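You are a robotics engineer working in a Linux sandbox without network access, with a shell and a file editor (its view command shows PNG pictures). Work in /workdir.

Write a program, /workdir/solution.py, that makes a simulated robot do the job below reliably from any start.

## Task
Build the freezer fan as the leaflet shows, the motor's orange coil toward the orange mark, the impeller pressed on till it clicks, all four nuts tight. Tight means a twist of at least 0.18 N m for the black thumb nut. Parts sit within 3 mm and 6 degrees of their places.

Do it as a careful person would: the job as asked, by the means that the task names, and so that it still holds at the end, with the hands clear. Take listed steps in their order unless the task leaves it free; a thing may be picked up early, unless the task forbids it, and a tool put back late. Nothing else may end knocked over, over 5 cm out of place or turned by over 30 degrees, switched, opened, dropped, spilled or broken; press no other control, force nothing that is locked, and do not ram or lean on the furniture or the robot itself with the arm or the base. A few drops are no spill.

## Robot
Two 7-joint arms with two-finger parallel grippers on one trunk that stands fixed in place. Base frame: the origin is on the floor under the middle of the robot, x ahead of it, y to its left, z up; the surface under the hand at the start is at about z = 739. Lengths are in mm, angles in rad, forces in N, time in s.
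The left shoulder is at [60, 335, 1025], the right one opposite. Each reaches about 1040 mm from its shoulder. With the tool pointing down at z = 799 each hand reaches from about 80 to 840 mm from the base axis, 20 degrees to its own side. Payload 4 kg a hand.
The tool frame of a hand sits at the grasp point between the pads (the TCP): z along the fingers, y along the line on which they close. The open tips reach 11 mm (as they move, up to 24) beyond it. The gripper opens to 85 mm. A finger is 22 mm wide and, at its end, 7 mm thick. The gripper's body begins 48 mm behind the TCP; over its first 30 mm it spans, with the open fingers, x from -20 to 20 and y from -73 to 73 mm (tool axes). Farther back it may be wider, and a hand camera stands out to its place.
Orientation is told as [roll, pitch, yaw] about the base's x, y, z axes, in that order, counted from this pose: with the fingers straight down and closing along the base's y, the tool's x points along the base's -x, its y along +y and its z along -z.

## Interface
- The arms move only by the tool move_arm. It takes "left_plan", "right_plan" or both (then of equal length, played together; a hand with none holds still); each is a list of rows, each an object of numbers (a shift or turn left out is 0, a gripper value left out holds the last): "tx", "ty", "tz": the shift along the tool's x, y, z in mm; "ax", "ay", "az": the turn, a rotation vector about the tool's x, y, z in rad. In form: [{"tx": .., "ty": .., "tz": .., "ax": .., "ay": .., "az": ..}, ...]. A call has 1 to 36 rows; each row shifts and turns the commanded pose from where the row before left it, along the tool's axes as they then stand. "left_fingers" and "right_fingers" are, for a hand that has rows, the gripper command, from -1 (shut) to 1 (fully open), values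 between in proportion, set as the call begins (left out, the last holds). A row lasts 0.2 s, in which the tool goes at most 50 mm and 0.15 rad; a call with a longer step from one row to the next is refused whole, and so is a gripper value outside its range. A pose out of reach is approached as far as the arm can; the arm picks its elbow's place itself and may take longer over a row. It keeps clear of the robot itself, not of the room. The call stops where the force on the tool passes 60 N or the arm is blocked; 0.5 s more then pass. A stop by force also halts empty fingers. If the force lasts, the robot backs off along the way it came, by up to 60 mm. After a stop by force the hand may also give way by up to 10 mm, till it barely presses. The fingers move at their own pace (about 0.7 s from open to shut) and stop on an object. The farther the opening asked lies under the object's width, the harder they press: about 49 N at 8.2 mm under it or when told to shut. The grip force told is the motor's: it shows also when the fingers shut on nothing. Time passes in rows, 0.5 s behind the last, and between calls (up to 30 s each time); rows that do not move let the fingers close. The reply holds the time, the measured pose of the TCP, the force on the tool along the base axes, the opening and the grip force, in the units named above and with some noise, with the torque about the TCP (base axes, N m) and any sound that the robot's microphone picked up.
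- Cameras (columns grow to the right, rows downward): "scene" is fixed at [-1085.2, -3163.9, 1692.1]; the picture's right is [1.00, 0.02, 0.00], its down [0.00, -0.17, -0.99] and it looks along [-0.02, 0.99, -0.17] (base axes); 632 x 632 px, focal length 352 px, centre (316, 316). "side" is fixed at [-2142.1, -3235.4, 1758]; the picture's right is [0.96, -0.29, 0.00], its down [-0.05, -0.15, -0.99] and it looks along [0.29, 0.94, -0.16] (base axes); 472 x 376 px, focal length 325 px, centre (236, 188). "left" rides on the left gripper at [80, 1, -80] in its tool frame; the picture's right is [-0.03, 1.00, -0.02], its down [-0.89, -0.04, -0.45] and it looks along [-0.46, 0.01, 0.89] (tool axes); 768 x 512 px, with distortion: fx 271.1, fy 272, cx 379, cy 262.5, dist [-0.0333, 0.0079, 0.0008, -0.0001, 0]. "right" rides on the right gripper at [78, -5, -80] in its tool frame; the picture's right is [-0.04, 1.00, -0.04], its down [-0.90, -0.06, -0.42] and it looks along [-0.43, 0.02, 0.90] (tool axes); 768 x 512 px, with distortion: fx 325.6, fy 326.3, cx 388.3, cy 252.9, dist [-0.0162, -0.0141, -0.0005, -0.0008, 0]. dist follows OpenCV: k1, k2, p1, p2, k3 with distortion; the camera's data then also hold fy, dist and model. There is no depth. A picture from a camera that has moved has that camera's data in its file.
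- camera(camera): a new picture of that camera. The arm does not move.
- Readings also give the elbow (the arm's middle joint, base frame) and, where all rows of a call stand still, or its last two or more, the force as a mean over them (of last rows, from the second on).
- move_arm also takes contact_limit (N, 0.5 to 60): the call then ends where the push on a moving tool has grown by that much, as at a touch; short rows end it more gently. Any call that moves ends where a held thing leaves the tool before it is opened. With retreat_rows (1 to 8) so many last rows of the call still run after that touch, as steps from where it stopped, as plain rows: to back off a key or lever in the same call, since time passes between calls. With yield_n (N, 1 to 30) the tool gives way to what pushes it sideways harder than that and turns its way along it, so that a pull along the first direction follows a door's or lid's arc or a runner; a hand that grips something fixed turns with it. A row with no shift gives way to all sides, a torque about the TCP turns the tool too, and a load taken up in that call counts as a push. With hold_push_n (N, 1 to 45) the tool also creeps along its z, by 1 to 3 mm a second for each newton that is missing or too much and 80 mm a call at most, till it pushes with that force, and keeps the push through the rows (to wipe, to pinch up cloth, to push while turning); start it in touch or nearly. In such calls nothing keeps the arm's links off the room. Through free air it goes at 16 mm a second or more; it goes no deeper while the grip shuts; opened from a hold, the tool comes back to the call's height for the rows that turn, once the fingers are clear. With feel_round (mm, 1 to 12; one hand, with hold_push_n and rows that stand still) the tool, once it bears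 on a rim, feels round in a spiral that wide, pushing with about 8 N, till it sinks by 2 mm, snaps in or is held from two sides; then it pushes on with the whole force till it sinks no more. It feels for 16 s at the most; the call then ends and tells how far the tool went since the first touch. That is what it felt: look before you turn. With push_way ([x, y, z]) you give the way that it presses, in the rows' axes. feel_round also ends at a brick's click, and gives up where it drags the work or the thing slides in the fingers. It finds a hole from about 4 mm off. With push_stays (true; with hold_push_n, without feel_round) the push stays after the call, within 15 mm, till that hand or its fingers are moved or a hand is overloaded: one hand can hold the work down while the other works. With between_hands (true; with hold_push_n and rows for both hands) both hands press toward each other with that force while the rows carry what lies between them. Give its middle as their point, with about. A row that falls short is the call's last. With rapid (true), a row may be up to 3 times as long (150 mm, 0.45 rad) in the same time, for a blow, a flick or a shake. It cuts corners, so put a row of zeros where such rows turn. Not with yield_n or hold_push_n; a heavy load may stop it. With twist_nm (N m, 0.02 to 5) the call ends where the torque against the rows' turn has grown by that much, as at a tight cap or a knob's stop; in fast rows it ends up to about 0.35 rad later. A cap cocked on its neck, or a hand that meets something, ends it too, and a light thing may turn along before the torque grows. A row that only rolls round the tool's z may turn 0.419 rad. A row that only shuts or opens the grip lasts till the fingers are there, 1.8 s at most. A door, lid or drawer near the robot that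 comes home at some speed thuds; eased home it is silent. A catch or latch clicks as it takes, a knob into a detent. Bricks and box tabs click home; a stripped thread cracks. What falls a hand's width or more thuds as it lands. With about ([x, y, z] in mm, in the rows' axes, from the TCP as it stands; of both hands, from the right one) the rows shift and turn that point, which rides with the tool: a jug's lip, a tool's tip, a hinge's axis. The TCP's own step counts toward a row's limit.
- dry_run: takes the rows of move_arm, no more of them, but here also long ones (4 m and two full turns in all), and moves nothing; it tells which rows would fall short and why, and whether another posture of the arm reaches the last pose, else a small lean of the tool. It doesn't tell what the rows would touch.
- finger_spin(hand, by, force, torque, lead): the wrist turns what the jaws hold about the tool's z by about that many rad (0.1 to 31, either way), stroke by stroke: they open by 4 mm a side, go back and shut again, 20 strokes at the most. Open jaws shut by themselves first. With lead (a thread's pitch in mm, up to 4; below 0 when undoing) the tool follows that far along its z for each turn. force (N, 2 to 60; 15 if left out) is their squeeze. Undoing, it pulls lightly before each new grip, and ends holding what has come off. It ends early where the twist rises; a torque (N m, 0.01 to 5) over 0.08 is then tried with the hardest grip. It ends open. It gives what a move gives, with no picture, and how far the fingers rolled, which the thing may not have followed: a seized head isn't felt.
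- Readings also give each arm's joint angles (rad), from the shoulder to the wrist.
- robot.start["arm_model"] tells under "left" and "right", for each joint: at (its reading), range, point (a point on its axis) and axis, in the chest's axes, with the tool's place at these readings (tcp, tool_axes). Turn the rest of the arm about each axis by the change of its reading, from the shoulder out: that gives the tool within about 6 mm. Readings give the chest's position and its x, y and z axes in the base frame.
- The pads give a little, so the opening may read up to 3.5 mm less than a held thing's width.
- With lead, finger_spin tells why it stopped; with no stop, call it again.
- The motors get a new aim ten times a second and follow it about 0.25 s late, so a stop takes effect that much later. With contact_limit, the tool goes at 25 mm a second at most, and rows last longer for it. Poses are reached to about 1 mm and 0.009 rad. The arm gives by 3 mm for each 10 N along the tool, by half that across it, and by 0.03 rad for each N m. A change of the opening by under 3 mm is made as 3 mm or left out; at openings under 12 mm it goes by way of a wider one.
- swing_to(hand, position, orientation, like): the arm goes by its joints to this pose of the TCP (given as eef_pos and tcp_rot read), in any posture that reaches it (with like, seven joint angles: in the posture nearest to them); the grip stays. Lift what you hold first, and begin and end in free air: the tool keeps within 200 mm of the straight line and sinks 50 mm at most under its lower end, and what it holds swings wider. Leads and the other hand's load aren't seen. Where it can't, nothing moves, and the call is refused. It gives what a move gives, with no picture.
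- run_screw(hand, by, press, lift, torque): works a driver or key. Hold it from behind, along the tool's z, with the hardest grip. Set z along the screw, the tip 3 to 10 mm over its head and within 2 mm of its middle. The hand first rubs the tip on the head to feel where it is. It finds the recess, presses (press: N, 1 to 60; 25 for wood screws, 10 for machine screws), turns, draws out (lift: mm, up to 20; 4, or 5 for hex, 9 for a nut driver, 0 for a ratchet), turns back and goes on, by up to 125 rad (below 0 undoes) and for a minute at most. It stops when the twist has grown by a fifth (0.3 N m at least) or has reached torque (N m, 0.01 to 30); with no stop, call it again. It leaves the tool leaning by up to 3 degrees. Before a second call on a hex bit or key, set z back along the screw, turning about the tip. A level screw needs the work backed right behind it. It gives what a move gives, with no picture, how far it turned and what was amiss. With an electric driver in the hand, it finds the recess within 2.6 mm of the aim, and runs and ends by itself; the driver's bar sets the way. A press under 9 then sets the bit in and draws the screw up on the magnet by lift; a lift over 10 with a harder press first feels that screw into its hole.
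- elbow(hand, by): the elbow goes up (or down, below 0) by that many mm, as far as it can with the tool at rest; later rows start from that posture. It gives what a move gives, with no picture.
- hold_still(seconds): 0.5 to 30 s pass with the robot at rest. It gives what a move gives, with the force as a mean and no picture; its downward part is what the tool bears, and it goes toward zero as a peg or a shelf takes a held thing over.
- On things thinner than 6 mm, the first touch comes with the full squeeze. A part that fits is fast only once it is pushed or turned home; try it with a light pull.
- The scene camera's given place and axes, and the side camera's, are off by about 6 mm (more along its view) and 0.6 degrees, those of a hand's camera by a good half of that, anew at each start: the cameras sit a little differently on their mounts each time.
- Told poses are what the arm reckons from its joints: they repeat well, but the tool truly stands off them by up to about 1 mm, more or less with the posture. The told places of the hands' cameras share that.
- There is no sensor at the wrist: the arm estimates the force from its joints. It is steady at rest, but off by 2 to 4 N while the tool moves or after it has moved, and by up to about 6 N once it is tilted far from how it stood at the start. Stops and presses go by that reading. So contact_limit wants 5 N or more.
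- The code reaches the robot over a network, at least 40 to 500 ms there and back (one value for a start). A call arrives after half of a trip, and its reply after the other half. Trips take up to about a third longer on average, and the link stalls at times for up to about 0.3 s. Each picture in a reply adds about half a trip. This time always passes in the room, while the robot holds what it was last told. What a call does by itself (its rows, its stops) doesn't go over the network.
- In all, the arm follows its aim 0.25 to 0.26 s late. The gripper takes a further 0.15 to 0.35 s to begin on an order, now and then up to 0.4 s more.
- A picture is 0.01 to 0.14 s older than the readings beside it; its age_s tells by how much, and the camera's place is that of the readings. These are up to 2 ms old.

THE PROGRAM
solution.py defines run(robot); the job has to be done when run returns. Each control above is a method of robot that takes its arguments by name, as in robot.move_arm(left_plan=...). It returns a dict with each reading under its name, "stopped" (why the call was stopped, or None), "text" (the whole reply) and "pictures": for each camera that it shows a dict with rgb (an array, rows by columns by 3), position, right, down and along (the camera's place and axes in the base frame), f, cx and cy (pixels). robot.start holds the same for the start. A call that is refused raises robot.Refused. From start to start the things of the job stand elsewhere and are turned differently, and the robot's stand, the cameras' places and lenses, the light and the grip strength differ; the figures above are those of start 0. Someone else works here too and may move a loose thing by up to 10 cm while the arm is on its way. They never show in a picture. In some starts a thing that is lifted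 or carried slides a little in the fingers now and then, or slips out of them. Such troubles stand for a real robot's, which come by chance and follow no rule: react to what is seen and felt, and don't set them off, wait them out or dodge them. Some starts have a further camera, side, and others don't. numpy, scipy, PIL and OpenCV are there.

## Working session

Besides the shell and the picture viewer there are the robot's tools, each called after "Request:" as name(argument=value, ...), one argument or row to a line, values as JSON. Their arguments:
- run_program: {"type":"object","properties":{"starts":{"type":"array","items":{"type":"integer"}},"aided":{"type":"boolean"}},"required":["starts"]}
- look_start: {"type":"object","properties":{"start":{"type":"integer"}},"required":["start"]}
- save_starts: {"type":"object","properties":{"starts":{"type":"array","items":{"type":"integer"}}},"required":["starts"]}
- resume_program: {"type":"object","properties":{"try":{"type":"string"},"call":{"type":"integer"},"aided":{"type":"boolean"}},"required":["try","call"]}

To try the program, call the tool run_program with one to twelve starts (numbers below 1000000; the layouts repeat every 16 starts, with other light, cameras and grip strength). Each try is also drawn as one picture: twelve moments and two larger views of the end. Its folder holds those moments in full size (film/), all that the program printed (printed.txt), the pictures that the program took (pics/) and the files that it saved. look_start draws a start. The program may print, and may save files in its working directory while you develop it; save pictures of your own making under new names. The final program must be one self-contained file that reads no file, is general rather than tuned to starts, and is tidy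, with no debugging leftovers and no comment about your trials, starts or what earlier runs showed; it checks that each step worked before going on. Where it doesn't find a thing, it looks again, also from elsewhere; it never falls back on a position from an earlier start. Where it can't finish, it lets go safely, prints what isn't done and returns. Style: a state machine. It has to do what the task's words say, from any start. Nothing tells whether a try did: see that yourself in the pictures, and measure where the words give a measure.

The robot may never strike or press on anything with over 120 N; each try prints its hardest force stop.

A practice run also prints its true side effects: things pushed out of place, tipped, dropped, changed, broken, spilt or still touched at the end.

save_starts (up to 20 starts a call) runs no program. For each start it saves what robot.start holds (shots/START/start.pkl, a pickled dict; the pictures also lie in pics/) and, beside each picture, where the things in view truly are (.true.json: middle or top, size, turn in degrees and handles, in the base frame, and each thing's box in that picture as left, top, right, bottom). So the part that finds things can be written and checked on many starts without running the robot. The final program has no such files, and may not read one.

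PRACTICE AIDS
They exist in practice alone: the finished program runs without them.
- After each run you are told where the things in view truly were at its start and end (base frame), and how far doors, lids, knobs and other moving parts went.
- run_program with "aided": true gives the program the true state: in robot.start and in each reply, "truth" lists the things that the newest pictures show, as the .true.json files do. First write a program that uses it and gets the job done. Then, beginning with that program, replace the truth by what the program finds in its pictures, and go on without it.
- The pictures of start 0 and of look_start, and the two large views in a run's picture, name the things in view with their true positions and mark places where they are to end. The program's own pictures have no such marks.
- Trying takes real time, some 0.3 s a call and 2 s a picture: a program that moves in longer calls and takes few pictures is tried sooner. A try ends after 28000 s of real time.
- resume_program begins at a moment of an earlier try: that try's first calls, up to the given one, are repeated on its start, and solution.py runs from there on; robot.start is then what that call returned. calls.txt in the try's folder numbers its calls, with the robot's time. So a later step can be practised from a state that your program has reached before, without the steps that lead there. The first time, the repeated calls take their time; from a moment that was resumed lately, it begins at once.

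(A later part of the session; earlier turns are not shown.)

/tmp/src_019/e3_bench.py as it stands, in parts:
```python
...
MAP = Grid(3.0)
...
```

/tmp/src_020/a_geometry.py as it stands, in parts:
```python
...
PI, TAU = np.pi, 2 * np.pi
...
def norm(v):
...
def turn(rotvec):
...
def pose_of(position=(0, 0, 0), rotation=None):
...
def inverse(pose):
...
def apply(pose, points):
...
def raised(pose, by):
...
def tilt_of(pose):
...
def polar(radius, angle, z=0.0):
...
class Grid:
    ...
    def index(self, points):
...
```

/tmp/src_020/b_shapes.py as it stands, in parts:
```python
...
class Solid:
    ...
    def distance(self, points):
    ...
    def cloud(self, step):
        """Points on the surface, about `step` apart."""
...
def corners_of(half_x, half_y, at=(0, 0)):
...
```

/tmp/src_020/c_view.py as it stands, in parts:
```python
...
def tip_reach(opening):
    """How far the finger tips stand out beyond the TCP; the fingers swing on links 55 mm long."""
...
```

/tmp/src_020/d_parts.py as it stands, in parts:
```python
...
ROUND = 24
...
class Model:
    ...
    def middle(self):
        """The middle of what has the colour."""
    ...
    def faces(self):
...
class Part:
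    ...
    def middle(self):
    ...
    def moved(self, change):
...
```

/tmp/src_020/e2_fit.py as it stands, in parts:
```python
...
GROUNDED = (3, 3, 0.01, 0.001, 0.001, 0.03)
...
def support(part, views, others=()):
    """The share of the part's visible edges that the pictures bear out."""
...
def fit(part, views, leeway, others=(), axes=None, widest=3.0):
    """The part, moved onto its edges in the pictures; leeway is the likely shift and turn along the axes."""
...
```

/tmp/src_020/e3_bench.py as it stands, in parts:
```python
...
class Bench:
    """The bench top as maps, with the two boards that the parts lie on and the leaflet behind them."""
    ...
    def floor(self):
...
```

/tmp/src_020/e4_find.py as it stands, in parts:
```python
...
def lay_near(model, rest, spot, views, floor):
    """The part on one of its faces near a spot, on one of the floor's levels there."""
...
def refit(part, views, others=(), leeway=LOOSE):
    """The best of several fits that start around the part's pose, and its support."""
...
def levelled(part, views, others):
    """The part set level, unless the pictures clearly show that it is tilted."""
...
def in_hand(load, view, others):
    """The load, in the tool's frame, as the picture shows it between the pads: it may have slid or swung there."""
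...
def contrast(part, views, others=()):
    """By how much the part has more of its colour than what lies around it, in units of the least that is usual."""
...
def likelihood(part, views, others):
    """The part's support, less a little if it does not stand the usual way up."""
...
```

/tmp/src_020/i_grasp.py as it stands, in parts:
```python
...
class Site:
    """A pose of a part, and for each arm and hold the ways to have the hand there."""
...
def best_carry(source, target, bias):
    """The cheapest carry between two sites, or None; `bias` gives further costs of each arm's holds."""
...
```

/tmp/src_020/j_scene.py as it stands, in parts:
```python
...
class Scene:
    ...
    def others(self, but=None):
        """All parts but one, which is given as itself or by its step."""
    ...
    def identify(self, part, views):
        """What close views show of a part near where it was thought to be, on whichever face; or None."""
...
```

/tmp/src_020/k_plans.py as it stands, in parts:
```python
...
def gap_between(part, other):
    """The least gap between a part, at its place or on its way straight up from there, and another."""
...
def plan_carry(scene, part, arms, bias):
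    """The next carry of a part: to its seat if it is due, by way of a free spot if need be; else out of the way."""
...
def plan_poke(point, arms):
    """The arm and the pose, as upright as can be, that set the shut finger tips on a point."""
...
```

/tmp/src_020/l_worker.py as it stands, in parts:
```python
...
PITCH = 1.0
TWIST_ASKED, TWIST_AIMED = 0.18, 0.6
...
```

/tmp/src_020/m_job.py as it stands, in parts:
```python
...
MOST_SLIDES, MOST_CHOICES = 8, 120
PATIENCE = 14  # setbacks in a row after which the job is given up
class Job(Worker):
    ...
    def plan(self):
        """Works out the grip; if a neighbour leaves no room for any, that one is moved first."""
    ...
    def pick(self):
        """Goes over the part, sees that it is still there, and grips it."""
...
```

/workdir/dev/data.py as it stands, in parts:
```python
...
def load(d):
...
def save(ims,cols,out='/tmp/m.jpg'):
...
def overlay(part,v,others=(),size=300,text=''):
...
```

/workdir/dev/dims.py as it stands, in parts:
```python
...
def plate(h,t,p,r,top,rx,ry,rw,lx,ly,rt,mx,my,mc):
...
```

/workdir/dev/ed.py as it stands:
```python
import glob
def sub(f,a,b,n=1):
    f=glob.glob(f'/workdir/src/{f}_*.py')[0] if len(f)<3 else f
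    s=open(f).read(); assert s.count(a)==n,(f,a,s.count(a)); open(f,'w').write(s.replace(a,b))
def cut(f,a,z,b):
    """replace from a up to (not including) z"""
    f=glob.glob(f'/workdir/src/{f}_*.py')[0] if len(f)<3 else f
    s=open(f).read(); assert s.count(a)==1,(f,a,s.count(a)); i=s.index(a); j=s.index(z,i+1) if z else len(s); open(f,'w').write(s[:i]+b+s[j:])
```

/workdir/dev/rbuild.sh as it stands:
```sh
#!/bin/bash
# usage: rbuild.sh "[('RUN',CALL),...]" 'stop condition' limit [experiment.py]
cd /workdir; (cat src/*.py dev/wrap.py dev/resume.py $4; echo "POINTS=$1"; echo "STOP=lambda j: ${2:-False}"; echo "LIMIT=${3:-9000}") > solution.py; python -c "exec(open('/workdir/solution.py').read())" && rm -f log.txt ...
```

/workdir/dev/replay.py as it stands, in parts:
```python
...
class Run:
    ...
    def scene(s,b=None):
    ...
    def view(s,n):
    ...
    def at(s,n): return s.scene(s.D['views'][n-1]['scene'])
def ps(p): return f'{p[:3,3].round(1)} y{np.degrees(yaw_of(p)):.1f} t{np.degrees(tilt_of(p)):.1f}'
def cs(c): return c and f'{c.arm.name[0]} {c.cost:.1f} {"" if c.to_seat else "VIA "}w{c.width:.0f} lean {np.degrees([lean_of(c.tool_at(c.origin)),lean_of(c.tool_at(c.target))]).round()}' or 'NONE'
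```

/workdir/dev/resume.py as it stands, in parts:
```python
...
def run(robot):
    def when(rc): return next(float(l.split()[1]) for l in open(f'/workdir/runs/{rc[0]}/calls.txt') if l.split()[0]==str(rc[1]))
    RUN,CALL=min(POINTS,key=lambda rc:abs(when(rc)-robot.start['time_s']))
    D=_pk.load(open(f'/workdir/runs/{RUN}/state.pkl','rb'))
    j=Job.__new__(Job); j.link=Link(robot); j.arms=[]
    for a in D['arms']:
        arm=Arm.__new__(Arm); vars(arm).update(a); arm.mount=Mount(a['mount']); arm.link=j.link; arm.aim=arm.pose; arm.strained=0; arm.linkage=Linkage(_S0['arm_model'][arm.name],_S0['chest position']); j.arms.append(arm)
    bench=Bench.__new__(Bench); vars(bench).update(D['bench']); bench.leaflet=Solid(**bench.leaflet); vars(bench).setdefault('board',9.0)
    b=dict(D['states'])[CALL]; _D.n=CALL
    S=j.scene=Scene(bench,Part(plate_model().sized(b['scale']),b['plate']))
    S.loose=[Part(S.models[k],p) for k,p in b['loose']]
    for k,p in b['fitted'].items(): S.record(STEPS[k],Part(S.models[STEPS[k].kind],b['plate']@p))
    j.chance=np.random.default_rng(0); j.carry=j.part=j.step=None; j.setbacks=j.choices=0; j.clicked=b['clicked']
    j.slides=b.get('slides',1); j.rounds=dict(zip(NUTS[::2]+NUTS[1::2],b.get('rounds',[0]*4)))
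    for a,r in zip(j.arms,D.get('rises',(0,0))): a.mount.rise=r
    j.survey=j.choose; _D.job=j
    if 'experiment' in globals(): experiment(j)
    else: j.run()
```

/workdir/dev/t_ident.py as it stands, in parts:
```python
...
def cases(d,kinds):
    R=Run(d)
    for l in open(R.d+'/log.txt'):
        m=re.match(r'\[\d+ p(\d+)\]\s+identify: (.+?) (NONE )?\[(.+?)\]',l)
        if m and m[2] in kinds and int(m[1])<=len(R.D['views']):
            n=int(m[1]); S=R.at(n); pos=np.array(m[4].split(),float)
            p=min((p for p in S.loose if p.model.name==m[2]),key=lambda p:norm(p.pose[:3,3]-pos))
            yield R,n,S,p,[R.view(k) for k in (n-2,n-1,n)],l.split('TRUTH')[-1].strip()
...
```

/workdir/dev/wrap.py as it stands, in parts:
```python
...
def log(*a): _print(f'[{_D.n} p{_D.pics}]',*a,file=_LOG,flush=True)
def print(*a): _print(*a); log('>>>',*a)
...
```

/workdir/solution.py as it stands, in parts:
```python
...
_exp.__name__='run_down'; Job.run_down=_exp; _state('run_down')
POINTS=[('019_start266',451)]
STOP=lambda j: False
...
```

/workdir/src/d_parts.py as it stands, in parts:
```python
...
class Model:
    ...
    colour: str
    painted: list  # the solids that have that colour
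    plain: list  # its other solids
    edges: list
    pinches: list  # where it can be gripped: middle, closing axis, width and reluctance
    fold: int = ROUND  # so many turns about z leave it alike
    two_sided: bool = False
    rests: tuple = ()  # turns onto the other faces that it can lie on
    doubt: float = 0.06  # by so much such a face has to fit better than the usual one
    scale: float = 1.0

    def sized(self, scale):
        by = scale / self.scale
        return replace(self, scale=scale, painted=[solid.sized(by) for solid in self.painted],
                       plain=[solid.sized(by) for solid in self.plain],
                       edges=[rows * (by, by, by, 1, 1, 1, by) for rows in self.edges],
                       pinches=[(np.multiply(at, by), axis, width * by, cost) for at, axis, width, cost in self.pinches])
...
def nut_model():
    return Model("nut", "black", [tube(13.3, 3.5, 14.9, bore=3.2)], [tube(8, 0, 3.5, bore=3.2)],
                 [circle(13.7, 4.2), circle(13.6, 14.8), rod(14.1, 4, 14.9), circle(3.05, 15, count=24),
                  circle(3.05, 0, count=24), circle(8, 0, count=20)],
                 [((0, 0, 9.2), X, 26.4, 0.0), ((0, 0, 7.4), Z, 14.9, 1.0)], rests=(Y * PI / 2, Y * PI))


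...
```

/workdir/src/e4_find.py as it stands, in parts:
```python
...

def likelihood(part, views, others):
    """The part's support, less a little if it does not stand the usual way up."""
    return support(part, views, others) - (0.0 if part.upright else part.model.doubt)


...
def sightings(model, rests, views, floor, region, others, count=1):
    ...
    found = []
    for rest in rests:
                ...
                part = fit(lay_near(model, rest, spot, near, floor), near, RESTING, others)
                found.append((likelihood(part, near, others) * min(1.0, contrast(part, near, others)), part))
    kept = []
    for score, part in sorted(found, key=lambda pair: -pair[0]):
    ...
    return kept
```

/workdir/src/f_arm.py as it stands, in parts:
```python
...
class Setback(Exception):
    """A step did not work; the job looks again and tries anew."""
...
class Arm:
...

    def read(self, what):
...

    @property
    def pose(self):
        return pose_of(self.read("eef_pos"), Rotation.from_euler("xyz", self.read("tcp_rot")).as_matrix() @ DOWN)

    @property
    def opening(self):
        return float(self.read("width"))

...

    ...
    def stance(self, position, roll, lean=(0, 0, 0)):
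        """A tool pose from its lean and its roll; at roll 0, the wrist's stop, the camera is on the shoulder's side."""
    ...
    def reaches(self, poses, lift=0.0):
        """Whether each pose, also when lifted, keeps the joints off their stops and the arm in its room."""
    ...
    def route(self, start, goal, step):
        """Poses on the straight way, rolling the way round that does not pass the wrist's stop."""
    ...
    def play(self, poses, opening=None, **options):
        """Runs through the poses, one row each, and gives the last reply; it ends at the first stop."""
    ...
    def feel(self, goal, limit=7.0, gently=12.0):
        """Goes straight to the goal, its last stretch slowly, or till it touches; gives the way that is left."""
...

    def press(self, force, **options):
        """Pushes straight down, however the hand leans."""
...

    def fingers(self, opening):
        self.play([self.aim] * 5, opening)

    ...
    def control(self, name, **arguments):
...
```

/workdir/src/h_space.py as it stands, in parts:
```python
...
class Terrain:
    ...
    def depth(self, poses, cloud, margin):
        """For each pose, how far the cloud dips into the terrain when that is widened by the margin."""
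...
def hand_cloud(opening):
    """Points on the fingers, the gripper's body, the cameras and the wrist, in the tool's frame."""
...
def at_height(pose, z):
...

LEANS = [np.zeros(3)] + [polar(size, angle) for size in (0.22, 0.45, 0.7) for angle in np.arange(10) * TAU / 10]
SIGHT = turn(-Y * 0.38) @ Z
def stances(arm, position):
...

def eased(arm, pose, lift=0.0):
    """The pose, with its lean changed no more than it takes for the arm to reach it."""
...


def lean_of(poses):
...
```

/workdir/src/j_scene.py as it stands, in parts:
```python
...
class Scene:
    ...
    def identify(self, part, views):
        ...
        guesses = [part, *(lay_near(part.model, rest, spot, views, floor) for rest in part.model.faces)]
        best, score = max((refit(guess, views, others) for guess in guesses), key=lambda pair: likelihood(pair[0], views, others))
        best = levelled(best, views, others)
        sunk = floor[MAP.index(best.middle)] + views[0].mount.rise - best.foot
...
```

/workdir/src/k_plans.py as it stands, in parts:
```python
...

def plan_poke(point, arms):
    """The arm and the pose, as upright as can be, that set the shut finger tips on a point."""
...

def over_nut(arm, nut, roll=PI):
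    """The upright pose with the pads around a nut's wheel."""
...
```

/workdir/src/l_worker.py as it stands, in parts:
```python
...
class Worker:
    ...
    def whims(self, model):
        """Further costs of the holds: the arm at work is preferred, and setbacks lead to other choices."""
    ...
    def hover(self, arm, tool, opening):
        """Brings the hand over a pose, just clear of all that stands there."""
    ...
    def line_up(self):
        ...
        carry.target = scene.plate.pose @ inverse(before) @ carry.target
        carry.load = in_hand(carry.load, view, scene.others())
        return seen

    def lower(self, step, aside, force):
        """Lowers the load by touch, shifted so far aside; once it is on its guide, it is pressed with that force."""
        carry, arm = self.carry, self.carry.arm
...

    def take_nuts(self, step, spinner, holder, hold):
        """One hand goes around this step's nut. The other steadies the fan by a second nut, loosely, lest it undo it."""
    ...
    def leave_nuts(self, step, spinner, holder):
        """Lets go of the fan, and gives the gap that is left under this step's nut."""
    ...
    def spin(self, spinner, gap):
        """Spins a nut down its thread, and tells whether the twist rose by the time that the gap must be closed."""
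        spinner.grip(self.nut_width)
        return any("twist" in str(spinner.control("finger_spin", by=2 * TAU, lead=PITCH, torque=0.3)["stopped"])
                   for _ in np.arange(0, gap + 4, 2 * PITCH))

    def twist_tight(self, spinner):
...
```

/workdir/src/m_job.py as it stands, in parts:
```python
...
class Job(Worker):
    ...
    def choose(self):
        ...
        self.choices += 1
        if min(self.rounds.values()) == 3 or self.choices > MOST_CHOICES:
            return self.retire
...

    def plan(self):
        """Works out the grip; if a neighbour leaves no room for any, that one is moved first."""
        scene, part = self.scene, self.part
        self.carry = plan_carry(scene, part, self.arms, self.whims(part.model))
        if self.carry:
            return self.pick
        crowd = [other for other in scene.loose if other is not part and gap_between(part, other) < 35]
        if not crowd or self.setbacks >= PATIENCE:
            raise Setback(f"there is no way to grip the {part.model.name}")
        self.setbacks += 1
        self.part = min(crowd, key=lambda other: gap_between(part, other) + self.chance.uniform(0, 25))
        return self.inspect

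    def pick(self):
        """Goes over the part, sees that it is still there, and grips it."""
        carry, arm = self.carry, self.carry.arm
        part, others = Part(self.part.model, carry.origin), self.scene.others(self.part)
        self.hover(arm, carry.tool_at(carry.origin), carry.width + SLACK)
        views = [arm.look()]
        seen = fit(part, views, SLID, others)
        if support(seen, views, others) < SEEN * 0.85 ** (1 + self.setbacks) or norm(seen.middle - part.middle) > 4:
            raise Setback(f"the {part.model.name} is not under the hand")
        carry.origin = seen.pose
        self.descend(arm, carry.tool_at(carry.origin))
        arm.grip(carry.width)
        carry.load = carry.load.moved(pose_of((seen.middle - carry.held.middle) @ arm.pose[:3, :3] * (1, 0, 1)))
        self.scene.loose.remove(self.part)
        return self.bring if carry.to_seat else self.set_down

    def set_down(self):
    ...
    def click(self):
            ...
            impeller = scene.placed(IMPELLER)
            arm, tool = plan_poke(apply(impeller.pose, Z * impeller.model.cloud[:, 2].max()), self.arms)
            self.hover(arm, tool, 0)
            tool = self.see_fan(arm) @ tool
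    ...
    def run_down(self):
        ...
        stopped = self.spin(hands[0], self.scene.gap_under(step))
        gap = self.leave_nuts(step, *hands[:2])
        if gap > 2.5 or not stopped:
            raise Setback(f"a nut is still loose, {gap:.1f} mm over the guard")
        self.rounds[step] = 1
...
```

```bash
cd /workdir && python - <<'E'
exec(open('dev/ed.py').read())
sub('l','''        carry.load = in_hand(carry.load, view, scene.others())
        return seen
''','''        carry.load = in_hand(carry.load, view, scene.others())
        if carry.way_left > 30 and support(carry.held, [view], scene.others()) < 0.28 * 0.85 ** self.setbacks:
            raise Setback(f"the {carry.load.model.name} is not seen between the pads")
        return seen
''')
sub('l','''    def take_nuts(self''','''    @property
    def twist_due(self):
        """What a nut must be shown to bear; the reserve shrinks if the pads keep slipping."""
        return TWIST_ASKED + 0.02 + 0.07 * 0.7 ** self.setbacks

    def take_nuts(self''')
sub('l','''        return any("twist" in str(spinner.control("finger_spin", by=2 * TAU, lead=PITCH, torque=0.3)["stopped"])
                   for _ in np.arange(0, gap + 4, 2 * PITCH))
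''','''        for _ in np.arange(0, gap + 4, 2 * PITCH):
            if "twist" in str(spinner.control("finger_spin", by=2 * TAU, lead=PITCH, torque=self.twist_due)["stopped"]):
                return True
        return False
''')
sub('m','''        self.leave_nuts(step, *hands[:2])
        if twist < TWIST_ASKED + 0.07:
''','''        if twist < self.twist_due and self.spin(hands[0], 0):
            twist = self.twist_due
        self.leave_nuts(step, *hands[:2])
        if twist < self.twist_due:
''')
E
python - <<'E'
import json,glob,collections
C=collections.Counter()
for f in sorted(glob.glob('/workdir/shots/*/')):
    seen={}
    for g in glob.glob(f+'pics/*.true.json'):
        T=json.load(open(g))
        T=T if isinstance(T,list) else T.get('things',T)
        for t in T:
            if 'centre' in t and 'tilt' in t: seen[(t['name'],tuple(round(x) for x in t['centre']))]=t
    for (n,_),t in seen.items():
        if any(k in n for k in('nut','spacer','ring','impeller','motor','cushion','shroud','guard')): C[n,round(t['tilt']/10)*10]+=1
for k in sorted(C): print(k,C[k])
E
grep -h "identify: nut" runs/01[789]_*/log.txt | awk '{print $(NF-1)}' | sort | uniq -c
```

```text
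('black thumb nut', 0) 115
('drip ring', 0) 29
('fan guard', 0) 29
('fan guard board', 0) 2
('fan impeller', 0) 29
('fan motor', 0) 29
('fan motor board', 0) 19
('fan shroud', 0) 27
('fan shroud', 10) 2
('fan spacer', 0) 110
('fan spacer', 90) 6
('motor cushion', 0) 29
    117 t0
     10 t180
      4 t90
```

```bash
cd /workdir && grep "identify: nut" runs/01[6789]_*/log.txt | grep "t180\|t90" | cut -c6-190; cat dev/t_ident2.py
```

```text
017_start165/log.txt:[558 p219]  identify: nut [371.7 103.  742.3] y0.7 t90.3 moved 1.3 s=0.65 TRUTH d=[-0.7 -0.3 -0.7] y-168.0 t90 (1.3s)
017_start165/log.txt:[576 p224]  identify: nut [ 471.2 -129.4  753. ] y-149.4 t89.4 moved 2.1 s=0.52 TRUTH d=[0.7 0.7 1. ] y30.0 t90 (1.3s)
017_start169/log.txt:[482 p186]  identify: nut [ 539.  -454.4  750.7] y-55.9 t89.5 moved 0.8 s=0.69 TRUTH d=[-0.   0.4 -2.2] y-100.0 t90 (1.4s)
019_start257/log.txt:[508 p187]  identify: nut NONE [ 614.9 -349.4  737. ] y-96.8 t1.2 TRUTH d=[ 7.7 66.6 -3.8] y95.0 t180 (1.2s)
019_start257/log.txt:[530 p198]  identify: nut [ 606.4 -416.6  739.8] y0.8 t0.0 moved 2.3 s=0.43 TRUTH d=[-0.6 -0.6 -1. ] y95.0 t180 (1.4s)
019_start257/log.txt:[655 p250]  identify: nut [ 600.8 -415.2  754.6] y175.6 t178.3 moved 0.4 s=0.58 TRUTH d=[-0.  -0.  -0.6] y91.0 t180 (1.2s)
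019_start257/log.txt:[673 p255]  identify: nut [606.1 153.7 752.2] y28.9 t89.1 moved 1.4 s=0.58 TRUTH d=[-0.4  1.  -0.6] y29.0 t90 (1.2s)
019_start270/log.txt:[587 p218]  identify: nut [684.2 -77.9 746.2] y-6.5 t0.0 moved 95.1 s=0.41 TRUTH d=[24.2 37.1  0.5] y-112.0 t180 (2.4s)
019_start270/log.txt:[599 p224]  identify: nut NONE [684.2 -77.9 746.2] y-6.5 t0.0 TRUTH d=[24.2 37.1  0.5] y-112.0 t180 (2.3s)
019_start270/log.txt:[621 p235]  identify: nut [ 660.1 -115.2  744.6] y0.4 t0.0 moved 2.6 s=0.61 TRUTH d=[ 0.1 -0.2 -1.1] y-112.0 t180 (2.4s)
019_start270/log.txt:[633 p241]  identify: nut [ 660.4 -115.5  744.7] y2.2 t0.0 moved 0.5 s=0.57 TRUTH d=[ 0.4 -0.5 -1. ] y-112.0 t180 (2.4s)
019_start270/log.txt:[696 p271]  identify: nut [ 660.1 -115.8  744.9] y5.4 t0.0 moved 1.5 s=0.53 TRUTH d=[ 0.1 -0.8 -0.9] y-112.0 t180 (2.4s)
019_start270/log.txt:[708 p277]  identify: nut [ 660.2 -115.7  744.5] y-8.3 t0.0 moved 0.4 s=0.57 TRUTH d=[ 0.2 -0.7 -1.2] y-112.0 t180 (2.5s)
019_start270/log.txt:[720 p283]  identify: nut [ 660.  -115.4  744.5] y-6.9 t0.0 moved 0.3 s=0.59 TRUTH d=[ 0.  -0.4 -1.3] y-112.0 t180 (2.7s)
exec(open('/workdir/dev/replay.py').read())
C=pickle.load(open('/workdir/dev/cal.pkl','rb'))
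for run,c in C.items():
    if not run.startswith(sys.argv[1]): continue
    R=Run(run); S0=R.scene()
    for n,k,pose,e,hand in c['cases']:
        if len(sys.argv)>2 and k!=sys.argv[2]: continue
        V=[R.view(i) for i in (n-2,n-1,n)]; part=Part(S0.models[k],pose); rise=V[0].mount.rise
        Q=[fit(fit(part.moved(pose_of(Z*(dz-e[2]+rise))),V,LOOSE),V,LOOSE,widest=1.5) for dz in (-5,-3,0,3,5)]
        print(run,n,k,*[f'{(e+q.middle-part.middle)[2]-rise:+.1f} {support(q,V):.2f} |' for q in Q],flush=True)
```

```bash
cd /workdir && grep -n ">>>\|plan_carry\|seated: nut\|identify: nut" runs/019_start257/log.txt | sed -n '/\[4[89][0-9] /,/\[72[0-9] /p' | cut -c1-200 | head -50; cat > dev/t_flip.py <<'E'
exec(open('/workdir/dev/replay.py').read())
import re
cases=[('019_start257',198),('019_start257',250),('019_start270',235),('019_start270',241),('019_start270',271),('019_start270',277),('019_start270',283)]
for run in ('019_start256','019_start259','019_start262','019_start263','019_start265','019_start266','019_start268','019_start270'):
    for l in open(f'/workdir/runs/{run}/log.txt'):
        if 'identify: nut [' in l and ' t0 (' in l: cases.append((run,int(re.match(r'\[\d+ p(\d+)',l)[1])))
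Rs={}; ims=[]
for run,n in cases[:int(sys.argv[1])]:
    R=Rs.setdefault(run,None) or Run(run); Rs[run]=R; S=R.at(n); V=[R.view(i) for i in(n-2,n-1,n)]
    aim=V[0].eye+V[0].tool[:3,:3]@SIGHT*165
    part=min((p for p in S.loose if p.model.name=='nut'),key=lambda p:norm((p.middle-aim)[:2])); others=S.others(part); floor=S.floor()
    spot=np.array([*part.middle[:2],floor[MAP.index(part.middle)]])
    t=min((t for t in V[-1].meta['truth'] if t['name'].endswith('nut')),key=lambda t:norm(t['centre']-part.middle))
    o=[]
    for rest in (part.model.faces[0],part.model.faces[2]):
        g,s=refit(lay_near(part.model,rest,spot,V,floor),V,others)
        sunk=floor[MAP.index(g.middle)]+V[0].mount.rise-g.foot
        h=fit(levelled(g,V,others).moved(pose_of(Z*sunk)),V,GROUNDED,others,widest=1.5)
        o.append(f's {s:.2f} sunk {sunk:+.1f} grounded {support(h,V,others):.2f} |')
        if len(ims)<24: ims+=[overlay(g,v,others,200,f'{n} {s:.2f}') for v in V]
    r=S.identify(part,V)
    print(run,n,'t',t['tilt'],*o,r and round(np.degrees(tilt_of(r.pose))),flush=True)
save(ims,6)
E
python dev/t_flip.py 40
```

```text
626:[485 p176] >>> bring: the right arm stopped on its way: stopped in row 9 (right hand): the held thing left the tool; the commanded pose is now the measured one
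647:[508 p187]  identify: nut NONE [ 614.9 -349.4  737. ] y-96.8 t1.2 TRUTH d=[ 7.7 66.6 -3.8] y95.0 t180 (1.2s)
648:[508 p187] >>> inspect: the nut is not where it was seen
668:[530 p198]  identify: nut [ 606.4 -416.6  739.8] y0.8 t0.0 moved 2.3 s=0.43 TRUTH d=[-0.6 -0.6 -1. ] y95.0 t180 (1.4s)
670:[530 p198]  plan_carry: right cost 1.29 seat True w25.6 load [ 0.    0.   19.72] lean [0.   0.14] to [646.2   0.6 830.2] y108.0 t0.1 (0.1s)
794:[599 p225] >>> insert: the nut does not go on
834:[655 p250]  identify: nut [ 600.8 -415.2  754.6] y175.6 t178.3 moved 0.4 s=0.58 TRUTH d=[-0.  -0.  -0.6] y91.0 t180 (1.2s)
836:[655 p250]  plan_carry: right cost 4.32 seat False w25.6 load [-7.5   0.   21.22] lean [61.56 30.  ] to [607.5 153.3 752.3] y30.0 t90.0 (1.0s)
855:[673 p255]  identify: nut [606.1 153.7 752.2] y28.9 t89.1 moved 1.4 s=0.58 TRUTH d=[-0.4  1.  -0.6] y29.0 t90 (1.2s)
857:[673 p255]  plan_carry: left cost 4.44 seat True w25.6 load [ 0.    0.   19.72] lean [29.07 59.91] to [646.3   0.5 830.1] y-72.0 t0.1 (0.1s)
882:[692 p261]  seated: nut True off [-0.   0.  -0.1] y-4.9 t0.2 s=0.62 TRUTH d=[-0.1  0.3 -0.3] y1.0 t0 (0.6s)
883:[692 p261] >>> nut fitted
908:[713 p265] >>> nut run down
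933:[734 p269] >>> nut run down
958:[755 p273] >>> nut run down
984:[777 p277] >>> nut run down
1033:[822 p281] >>> nut tightened with about 0.43 N m
1080:[865 p285] >>> nut tightened with about 0.34 N m
1128:[909 p289] >>> nut tightened with about 0.40 N m
1176:[953 p293] >>> nut tightened with about 0.36 N m
1219:[992 p295] >>> tighten: the left arm stopped on its way: stopped in row 18 (left hand): the arm was blocked (upper arm on something outside); the commanded pose is now the measured one
1274:[1045 p303] >>> nut tightened with about 0.39 N m
1323:[1090 p307] >>> nut tightened with about 0.31 N m
1371:[1134 p311] >>> nut tightened with about 0.42 N m
1418:[1177 p315] >>> nut tightened with about 0.35 N m
1424:[1179 p315] >>> The fan is built.
019_start257 198 t 180 s 0.38 sunk +7.2 grounded 0.18 | s 0.31 sunk +2.9 grounded 0.23 | None
019_start257 250 t 180 s 0.17 sunk +11.7 grounded 0.12 | s 0.16 sunk +8.2 grounded 0.11 | None
019_start270 235 t 180 s 0.58 sunk +1.0 grounded 0.60 | s 0.63 sunk -1.2 grounded 0.62 | 0
019_start270 241 t 180 s 0.57 sunk +1.0 grounded 0.57 | s 0.62 sunk -1.9 grounded 0.57 | 0
019_start270 271 t 180 s 0.56 sunk +2.2 grounded 0.52 | s 0.61 sunk -0.5 grounded 0.61 | 0
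019_start270 277 t 180 s 0.57 sunk +2.9 grounded 0.54 | s 0.60 sunk -1.0 grounded 0.59 | 0
019_start270 283 t 180 s 0.57 sunk +0.9 grounded 0.59 | s 0.64 sunk -2.0 grounded 0.57 | 0
019_start256 159 t 0 s 0.61 sunk +0.1 grounded 0.63 | s 0.40 sunk -0.6 grounded 0.40 | 0
019_start256 168 t 0 s 0.67 sunk +0.5 grounded 0.65 | s 0.39 sunk -1.8 grounded 0.44 | 0
019_start256 180 t 0 s 0.72 sunk +0.1 grounded 0.70 | s 0.39 sunk -1.7 grounded 0.35 | 0
019_start256 188 t 0 s 0.67 sunk +0.6 grounded 0.65 | s 0.41 sunk -1.2 grounded 0.44 | 0
019_start259 166 t 0 s 0.69 sunk -0.6 grounded 0.67 | s 0.47 sunk -2.1 grounded 0.43 | 0
019_start259 176 t 0 s 0.70 sunk -0.1 grounded 0.70 | s 0.44 sunk -1.1 grounded 0.45 | 0
019_start259 184 t 0 s 0.71 sunk -0.5 grounded 0.69 | s 0.43 sunk -1.7 grounded 0.42 | 0
019_start259 192 t 0 s 0.73 sunk +0.0 grounded 0.73 | s 0.45 sunk -1.1 grounded 0.46 | 0
019_start262 141 t 0 s 0.67 sunk -0.1 grounded 0.67 | s 0.39 sunk -2.1 grounded 0.41 | 0
019_start262 149 t 0 s 0.66 sunk +0.4 grounded 0.64 | s 0.42 sunk -1.1 grounded 0.44 | 0
019_start262 159 t 0 s 0.67 sunk -0.6 grounded 0.64 | s 0.43 sunk -1.5 grounded 0.43 | 0
019_start262 167 t 0 s 0.68 sunk -0.3 grounded 0.67 | s 0.45 sunk -2.1 grounded 0.40 | 0
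019_start263 147 t 0 s 0.71 sunk -0.2 grounded 0.70 | s 0.44 sunk -1.5 grounded 0.46 | 0
019_start263 155 t 0 s 0.69 sunk -0.3 grounded 0.69 | s 0.41 sunk -2.1 grounded 0.42 | 0
019_start263 163 t 0 s 0.68 sunk -0.1 grounded 0.68 | s 0.42 sunk -2.7 grounded 0.39 | 0
019_start263 171 t 0 s 0.71 sunk -0.5 grounded 0.70 | s 0.43 sunk -1.2 grounded 0.45 | 0
019_start265 136 t 0 s 0.74 sunk -0.2 grounded 0.74 | s 0.45 sunk -2.3 grounded 0.46 | 0
019_start265 144 t 0 s 0.72 sunk -0.1 grounded 0.71 | s 0.44 sunk -1.9 grounded 0.46 | 0
019_start265 152 t 0 s 0.74 sunk -0.4 grounded 0.72 | s 0.46 sunk -2.2 grounded 0.45 | 0
019_start265 160 t 0 s 0.72 sunk -0.4 grounded 0.72 | s 0.49 sunk -1.8 grounded 0.47 | 0
019_start266 134 t 0 s 0.21 sunk +0.6 grounded 0.19 | s 0.17 sunk -1.3 grounded 0.16 | None
019_start266 142 t 0 s 0.19 sunk +3.0 grounded 0.17 | s 0.18 sunk +1.8 grounded 0.17 | None
019_start266 150 t 0 s 0.21 sunk -1.4 grounded 0.16 | s 0.19 sunk +3.9 grounded 0.16 | None
019_start266 158 t 0 s 0.17 sunk +4.4 grounded 0.14 | s 0.15 sunk +0.8 grounded 0.15 | None
019_start268 131 t 0 s 0.69 sunk +0.0 grounded 0.69 | s 0.44 sunk -0.7 grounded 0.44 | 0
019_start268 143 t 0 s 0.64 sunk -0.1 grounded 0.66 | s 0.43 sunk -0.6 grounded 0.44 | 0
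019_start268 151 t 0 s 0.67 sunk +0.2 grounded 0.66 | s 0.40 sunk -0.7 grounded 0.40 | 0
019_start268 159 t 0 s 0.67 sunk -0.0 grounded 0.68 | s 0.42 sunk -0.7 grounded 0.41 | 0
019_start270 183 t 0 s 0.67 sunk -0.1 grounded 0.67 | s 0.43 sunk -1.5 grounded 0.42 | 0
019_start270 191 t 0 s 0.63 sunk -0.5 grounded 0.63 | s 0.43 sunk -1.7 grounded 0.42 | 0
019_start270 199 t 0 s 0.68 sunk +0.1 grounded 0.68 | s 0.45 sunk -0.6 grounded 0.45 | 0
019_start270 207 t 0 s 0.69 sunk +0.2 grounded 0.69 | s 0.44 sunk -0.7 grounded 0.44 | 0
019_start270 247 t 0 s 0.65 sunk +1.2 grounded 0.61 | s 0.61 sunk -0.5 grounded 0.60 | 0
```

```bash
cd /workdir && python - <<'E'
exec(open('dev/ed.py').read())
sub('e4','''def likelihood(part, views, others):
    """The part's support, less a little if it does not stand the usual way up."""
    return support(part, views, others) - (0.0 if part.upright else part.model.doubt)
''','''def likelihood(part, views, others, doubt):
    """The part's support, less the doubt if it does not stand the usual way up."""
    return support(part, views, others) - (0.0 if part.upright else doubt)
''')
sub('e4','''                found.append((likelihood(part, near, others) * min(1.0, contrast(part, near, others)), part))
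''','''                score = likelihood(part, near, others, abs(model.doubt))
                found.append((score * min(1.0, contrast(part, near, others)), part))
''')
sub('j','''        best, score = max((refit(guess, views, others) for guess in guesses), key=lambda pair: likelihood(pair[0], views, others))
''','''        fits = [refit(guess, views, others) for guess in guesses]
        best, score = max(fits, key=lambda pair: likelihood(pair[0], views, others, part.model.doubt))
''')
sub('d','''rests=(Y * PI / 2, Y * PI))''','''
                 rests=(Y * PI / 2, Y * PI), doubt=-0.08)''')
sub('d','''((0, 0, 7.4), Z, 14.9, 1.0)], 
''','''((0, 0, 7.4), Z, 14.9, 1.0)],
''')
sub('d','# by so much such a face has to fit better than the usual one','# by so much such a face has to fit better than the usual one, seen from close by')
cut('k','def plan_poke','def over_nut','''def pokes(point, arms):
    """The ways to set the shut finger tips on a point, each as a cost, an arm and a pose; the easiest comes first."""
    options, tips = [], np.c_[corners_of(8, 5), np.full(4, tip_reach(0))]
    for arm in arms:
        tools = stances(arm, point)
        corners = tips @ tools[:, :3, :3].transpose(0, 2, 1)
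        lowness = np.exp(-corners[..., 2:])
        tools[:, :3, 3] -= (corners * lowness).sum(1) / lowness.sum(1)
        posture = arm.posture(tools)
        costs = 10 * lean_of(tools) + 0.03 * posture.twist ** 2 + posture.stretch / 200 + 0.4 * arm.parked
        options += [(cost, arm, tool) for cost, tool, able in zip(costs, tools, arm.reaches(tools, 60)) if able]
    return sorted(options, key=lambda option: option[0])


def blocked(scene, part, shifts):
    """Whether a part that slides through the shifts runs into another one, or against a board's edge."""
    body = part.cloud[part.cloud[:, 2] > part.foot + 4][::5] + shifts[:, None]
    return ((scene.bench.floor[MAP.index(body)] > body[..., 2]).any()
            or any(other.model.distance(apply(inverse(other.pose), body)).min() < -1 for other in scene.others(part)))


def plan_drag(scene, part, bias):
    """The arm and its poses that drag a part, under the shut finger tips, to where it can be gripped; or None."""
    terrain, arms, options = scene.terrain(part), list(bias), []
    rolls = part.model.fold == ROUND and abs(part.pose[2, 2]) < 0.5
    ways = part.pose[:3, 2] * ((1, 1, 0), (-1, -1, 0)) if rolls else polar(1.0, np.arange(12) * TAU / 12)
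    for way, length in itertools.product(ways, (40, 80, 120)):
        shifts = np.arange(0, length + 1, 10)[:, None] * way
        end = Site(part.moved(pose_of(shifts[-1])), terrain, arms)
        if not blocked(scene, part, shifts[1:]) and (carry := best_carry(end, end, bias)):
            options.append((carry.cost + length / 40, shifts))
    top = np.array([*part.middle[:2], part.cloud[:, 2].max()])
    for _, shifts in sorted(options, key=lambda option: option[0]):
        for _, arm, tool in pokes(top + 0.5 * shifts[1], arms):
            path = np.array([pose_of(shift) @ tool for shift in shifts])
            if arm.reaches(path[-1], 60) and terrain.depth(path, hand_cloud(0), 1.5).max() < -1:
                return arm, path[0], path[-1]
    return None


''')
sub('m','''            arm, tool = plan_poke(apply(impeller.pose, Z * impeller.model.cloud[:, 2].max()), self.arms)
''','''            _, arm, tool = pokes(apply(impeller.pose, Z * impeller.model.cloud[:, 2].max()), self.arms)[0]
''')
cut('f','    def press(self','    def fingers','''    def press(self, force, poses=None):
        """Pushes straight down, however the hand leans: on the spot, or all the way through the poses."""
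        self.play(poses or [self.aim] * 5, hold_push_n=force, push_way=(-self.aim[2, :3]).round(4).tolist())

''')
cut('m','    def plan(self)','    def pick(self','''    def plan(self):
        """Works out the grip; if there is no room for any, a neighbour is moved or the part is dragged clear."""
        scene, part = self.scene, self.part
        self.carry = plan_carry(scene, part, self.arms, self.whims(part.model))
        if self.carry:
            return self.pick
        crowd = [other for other in scene.loose if other is not part and gap_between(part, other) < 35]
        if not crowd or self.setbacks % 4 == 3:
            return self.drag
        self.setbacks += 1
        self.part = min(crowd, key=lambda other: gap_between(part, other) + self.chance.uniform(0, 25))
        return self.inspect

    def drag(self):
        """Sets the shut finger tips on a part, and drags it to where it can be gripped."""
        part = self.part
        if not (stroke := plan_drag(self.scene, part, self.whims(part.model))):
            raise Setback(f"there is no way to grip the {part.model.name}")
        arm, start, end = stroke
        self.hover(arm, start, 0)
        if not 1 < arm.feel(raised(start, -6), limit=6) < 10:
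            raise Setback(f"the {part.model.name} is not under the finger tips")
        arm.press(8, arm.route(arm.aim, at_height(end, arm.aim[2, 3]), 4.0))
        self.scene.loose.remove(part)
        self.part = part.moved(end @ inverse(start))
        self.setbacks += 1
        return self.search_near

''')
E
cat > dev/t_drag.py <<'E'
exec(open('/workdir/dev/replay.py').read())
for run,call,kind in (('019_start260',376,'spacer'),('019_start270',615,'nut')):
    R=Run(run); k=[i for i,(n,b) in enumerate(R.states) if n==call][0]; S=R.scene(R.states[k+1][1]); R.arms[1].room=R.arms[0].room
    part=next(p for p in S.loose if p.model.name==kind); bias={a:0 for a in R.arms}
    print(run,ps(part.pose),part.pose[:3,2],cs(plan_carry(S,part,R.arms,bias)),S.plate.middle)
    t=time.time(); r=plan_drag(S,part,bias); print(time.time()-t, r and (r[0].name,r[1][:3,3],r[2][:3,3],np.degrees(lean_of(r[1])),r[1][:3,1]))
E
python dev/t_drag.py
```

```text
019_start260 [906.3 154.5 755.1] y-7.7 t87.0 [ 1.   -0.01  0.05] NONE [582.44 -47.14 752.93]
0.364269495010376 None
019_start270 [ 660.1 -115.2  744.6] y0.4 t0.0 [-0. -0.  1.] NONE [595.41 -84.45 743.1 ]
5.367569208145142 None
```

```bash
cd /workdir && cat >> dev/t_drag.py <<'E'
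    terrain=S.terrain(part); arms=R.arms
    rolls = part.model.fold == ROUND and abs(part.pose[2, 2]) < 0.5
    ways = part.pose[:3, 2] * ((1, 1, 0), (-1, -1, 0)) if rolls else polar(1.0, np.arange(12) * TAU / 12)
    top = np.array([*part.middle[:2], part.cloud[:, 2].max()])
    print('floor',S.bench.floor[MAP.index(part.middle)],part.foot,S.bench.level)
    for way, length in itertools.product(ways, (40, 80)):
        shifts = np.arange(0, length + 1, 10)[:, None] * way
        end = Site(part.moved(pose_of(shifts[-1])), terrain, arms); P=pokes(top+.5*shifts[1],arms); b=blocked(S,part,shifts[1:])
        print(way,length,b,cs(best_carry(end,end,bias)),len(P),min([terrain.depth(t[None],hand_cloud(0),1.5)[0] for _,_,t in P],default=0))
E
python dev/t_drag.py; grep -n "identify: spacer" runs/019_start260/log.txt | tail -3 | cut -c1-150
```

```text
019_start260 [906.3 154.5 755.1] y-7.7 t87.0 [ 1.   -0.01  0.05] NONE [582.44 -47.14 752.93]
0.40242743492126465 None
floor 748.6899 745.9701920338205 748.6898742814985
[ 1.   -0.01  0.  ] 40 False NONE 26 -16.155517578125
[ 1.   -0.01  0.  ] 80 False NONE 26 -16.155517578125
[-1.    0.01  0.  ] 40 False l 4.1 VIA w18 lean [33. 33.] 26 -16.159423828125
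[-1.    0.01  0.  ] 80 False l 1.9 VIA w18 lean [18. 18.] 26 -16.159423828125
019_start270 [ 660.1 -115.2  744.6] y0.4 t0.0 [-0. -0.  1.] NONE [595.41 -84.45 743.1 ]
6.174139976501465 None
floor 739.155 744.5919389337571 739.155004486179
[1. 0. 0.] 40 False r 1.2 VIA w26 lean [15. 15.] 369 29.353759765625
[1. 0. 0.] 80 False r 0.6 VIA w26 lean [0. 0.] 369 29.353759765625
[0.87 0.5  0.  ] 40 False r 4.0 VIA w26 lean [15. 15.] 375 32.2218017578125
[0.87 0.5  0.  ] 80 False r 3.3 VIA w26 lean [0. 0.] 375 32.2218017578125
[0.5  0.87 0.  ] 40 True NONE 389 38.81756591796875
[0.5  0.87 0.  ] 80 True r 0.9 VIA w26 lean [0. 0.] 389 38.81756591796875
[0. 1. 0.] 40 True NONE 393 45.5863037109375
[0. 1. 0.] 80 True l 6.6 VIA w26 lean [60. 60.] 393 45.5863037109375
[-0.5   0.87  0.  ] 40 True NONE 394 56.4578857421875
[-0.5   0.87  0.  ] 80 True NONE 394 56.4578857421875
[-0.87  0.5   0.  ] 40 True NONE 391 62.5758056640625
[-0.87  0.5   0.  ] 80 True NONE 391 62.5758056640625
[-1.  0.  0.] 40 False NONE 392 59.8118896484375
[-1.  0.  0.] 80 True NONE 392 59.8118896484375
[-0.87 -0.5   0.  ] 40 False NONE 390 49.21917724609375
[-0.87 -0.5   0.  ] 80 True NONE 390 49.21917724609375
[-0.5  -0.87  0.  ] 40 False r 5.0 VIA w26 lean [30. 30.] 382 36.82330322265625
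[-0.5  -0.87  0.  ] 80 False r 3.8 VIA w26 lean [30. 30.] 382 36.82330322265625
[-0. -1.  0.] 40 False r 1.4 VIA w26 lean [15. 15.] 368 34.65521240234375
[-0. -1.  0.] 80 False r 0.9 VIA w26 lean [0. 0.] 368 34.65521240234375
[ 0.5  -0.87  0.  ] 40 False r 0.8 VIA w26 lean [0. 0.] 361 12.518310546875
[ 0.5  -0.87  0.  ] 80 False r 0.3 VIA w26 lean [0. 0.] 361 12.518310546875
[ 0.87 -0.5   0.  ] 40 False r 0.6 VIA w26 lean [0. 0.] 365 12.5400390625
[ 0.87 -0.5   0.  ] 80 False r 0.4 VIA w26 lean [0. 0.] 365 12.5400390625
555:[469 p188]  identify: spacer [906.3 154.3 754.9] y-7.3 t86.3 moved 0.5 s=0.53 TRUTH d=[-0.4 -0.6 -0.6] y88.0 t90 (1.0s)
578:[490 p198]  identify: spacer [906.3 154.3 755. ] y-12.3 t86.1 moved 0.3 s=0.53 TRUTH d=[-0.4 -0.4 -0.4] y88.0 t90 (0.9s)
592:[502 p204]  identify: spacer [906.3 155.9 756. ] y-59.0 t89.4 moved 0.4 s=0.50 TRUTH d=[-0.4 -0.3 -0.7] y88.0 t90 (0.9s)
```

```bash
cd /workdir && python - <<'E'
exec(open('dev/ed.py').read())
cut('k','def pokes','def blocked','''def pokes(point, arms):
    """The arms and the poses that can set the shut finger tips on a point, the easiest first."""
    options, tips = [], np.c_[corners_of(8, 5), np.full(4, tip_reach(0))]
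    for arm in arms:
        tools = stances(arm, point, leans_of(np.linspace(0.15, 1.05, 7), 20), 21)
        corners = tips @ tools[:, :3, :3].transpose(0, 2, 1)
        lowness = np.exp(-corners[..., 2:])
        tools[:, :3, 3] -= (corners * lowness).sum(1) / lowness.sum(1)
        posture = arm.posture(tools)
        costs = 10 * lean_of(tools) + 0.03 * posture.twist ** 2 + posture.stretch / 200 + 0.4 * arm.parked
        options += [(cost, arm, tool) for cost, tool, able in zip(costs, tools, arm.reaches(tools, 60)) if able]
    return [option[1:] for option in sorted(options, key=lambda option: option[0])]


''')
cut('k','    top = np.array([*part.middle[:2], part.cloud','def over_nut','''    touches = pokes(np.array([*part.middle[:2], part.cloud[:, 2].max()]), arms)
    for _, shifts in sorted(options, key=lambda option: option[0]):
        starts = pose_of(0.6 * shifts[1]) @ np.array([tool for _, tool in touches]).reshape(-1, 4, 4)
        for index in np.flatnonzero(terrain.depth(starts, hand_cloud(0), 1.5) < -1):
            arm, path = touches[index][0], np.array([pose_of(shift) @ starts[index] for shift in shifts])
            if arm.reaches(path[-1], 60) and terrain.depth(path, hand_cloud(0), 1.5).max() < -1:
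                return arm, path[0], path[-1]
    return None


''')
sub('m','_, arm, tool = pokes(','arm, tool = pokes(')
cut('h','LEANS = [np.zeros(3)]','def eased','''def leans_of(sizes, count):
    return [np.zeros(3)] + [polar(size, angle) for size in sizes for angle in np.arange(count) * TAU / count]


LEANS = leans_of((0.22, 0.45, 0.7), 10)
SIGHT = turn(-Y * 0.38) @ Z


def stances(arm, position, leans=LEANS, rolls=13):
    return np.array([arm.stance(position, roll, lean) for roll in np.linspace(0.8, TAU - 0.8, rolls) for lean in leans])


''')
E
python - <<'E'
s=open('/workdir/dev/t_drag.py').read(); open('/workdir/dev/t_drag.py','w').write(s[:s.index('    terrain=S.terrain')]+'''    terrain=S.terrain(part); P=pokes(np.array([*part.middle[:2], part.cloud[:, 2].max()]),R.arms); print(len(P),S.bench.leaflet.pose,S.bench.leaflet.half)
    if kind=='spacer':
        for a,t in P[:400:40]: print(a.name,np.degrees(lean_of(t)),a.reaches(pose_of((-80,0,0))@t,60),terrain.depth([pose_of((-x,0,0))@t for x in (0,20,40,80)],hand_cloud(0),1.5))
''')
E
python dev/t_drag.py
```

```text
019_start260 [906.3 154.5 755.1] y-7.7 t87.0 [ 1.   -0.01  0.05] NONE [582.44 -47.14 752.93]
0.4401376247406006 ('left', array([915.76, 152.51, 791.32]), array([835.87, 152.93, 791.32]), np.float64(34.37746770784939), array([-0.83, -0.27, -0.49]))
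191 [[   0.08    0.49   -0.87  948.81]
 [  -1.      0.04   -0.07 -100.38]
 [   0.      0.87    0.49  886.15]
 [   0.      0.      0.      1.  ]] [225.48 159.46   2.  ]
left 34.3774677078494 True [ 58.79   0.37 -15.9  -15.9 ]
left 34.37746770784939 True [ 56.18  16.15 -15.99  -8.82]
left 42.97183463481176 True [ -5.6  -15.7  -15.7  -15.21]
left 42.97183463481175 False [-16.53 -16.53 -13.08 -12.95]
left 60.16056848873645 False [47.5  12.16 17.14 41.48]
019_start270 [ 660.1 -115.2  744.6] y0.4 t0.0 [-0. -0.  1.] NONE [595.41 -84.45 743.1 ]
2.198274850845337 ('right', array([ 667.85, -127.57,  783.24]), array([ 702.5 , -147.57,  783.24]), np.float64(42.97183463481174), array([-0.67, -0.64, -0.38]))
2334 [[ -0.09   0.5   -0.86 901.64]
 [ -1.    -0.04   0.08 -77.54]
 [  0.     0.87   0.5  848.63]
 [  0.     0.     0.     1.  ]] [178.01 124.32   2.  ]
```

```bash
cd /workdir && python - <<'E'
exec(open('dev/ed.py').read())
sub('m','or self.choices > MOST_CHOICES:','or self.choices > MOST_CHOICES or self.setbacks > PATIENCE:')
sub('/workdir/dev/resume.py',"    bench=Bench.__new__","    j.arms[1].room=j.arms[0].room\n    bench=Bench.__new__")
E
dev/rbuild.sh "[('019_start260',376),('019_start270',615)]" 'j.setbacks>5 or len(j.scene.fitted)>getattr(j,"n0",0)>0 or not vars(j).setdefault("n0",len(j.scene.fitted))' 1500
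```

```text
built
```

Request:
resume_program(
  try="019_start260",
  call=376,
  aided=true,
)

```text
start 260: the program ran to its end; ended at 1015 s after 52 calls; force stops 0; side effects: none; picture: runs/021_start260/film.png
truly, at the start (base frame, mm): fan base plate middle [676.0, -96.0, 802.0], turned -100.0 degrees; motor cushion middle [542.0, 124.0, 764.0], turned -91.0 degrees; fan motor middle [579.0, 229.0, 789.0], turned 22.0 degrees; drip ring middle [579.0, 338.0, 762.0], turned 63.0 degrees; fan shroud middle [687.0, 119.0, 775.0], turned -68.0 degrees; fan guard middle [727.0, -280.0, 765.0], turned -116.0 degrees; fan spacer middle [503.0, 264.0, 781.0], turned -14.0 degrees; fan spacer middle [778.0, 254.0, 781.0], turned 122.0 degrees; fan spacer middle [838.0, 137.0, 757.0], turned 88.0 degrees; fan spacer middle [681.0, 271.0, 781.0], turned 129.0 degrees; fan impeller middle [552.0, -289.0, 771.0], turned 58.0 degrees; black thumb nut middle [548.0, -368.0, 764.0], turned -109.0 degrees; black thumb nut middle [509.0, -397.0, 764.0], turned -176.0 degrees; black thumb nut middle [649.0, -437.0, 764.0], turned -78.0 degrees; black thumb nut middle [752.0, -464.0, 764.0], turned 91.0 degrees; cleaning cupboard first door middle [223.0, 509.0, 962.0], turned to 0.0 degrees (shut 0.0, open 95.0)
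truly, at the end (base frame, mm): fan base plate middle [583.0, -47.0, 802.0], turned -99.0 degrees; motor cushion middle [582.0, -47.0, 762.0], turned 81.0 degrees; fan motor middle [574.0, -46.0, 790.0], turned -99.0 degrees; drip ring middle [582.0, -48.0, 799.0], turned 21.0 degrees; fan shroud middle [687.0, 119.0, 775.0], turned -68.0 degrees; fan guard middle [727.0, -280.0, 765.0], turned -116.0 degrees; fan spacer middle [650.0, 1.0, 778.0], turned -11.0 degrees; fan spacer middle [517.0, -96.0, 778.0], turned 102.0 degrees; fan spacer middle [631.0, -114.0, 778.0], turned -164.0 degrees; fan spacer middle [535.0, 19.0, 778.0], turned 18.0 degrees; fan impeller middle [582.0, -47.0, 818.0], turned 85.0 degrees; black thumb nut middle [548.0, -368.0, 764.0], turned -109.0 degrees; black thumb nut middle [509.0, -397.0, 764.0], turned -176.0 degrees; black thumb nut middle [649.0, -437.0, 764.0], turned -78.0 degrees; black thumb nut middle [752.0, -464.0, 764.0], turned 91.0 degrees; cleaning cupboard first door middle [223.0, 509.0, 962.0], turned to 0.0 degrees (shut 0.0, open 95.0)
truly, parts that move: cleaning cupboard first door turns from 0 (shut) to 95 (open) degrees: 0 at the start, 0 to 0 on the way, 0 at the end
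spacer fitted
Not done: 1 x shroud not fitted, 1 x guard not fitted, 4 x nut not fitted, 4 x nut not tight
```

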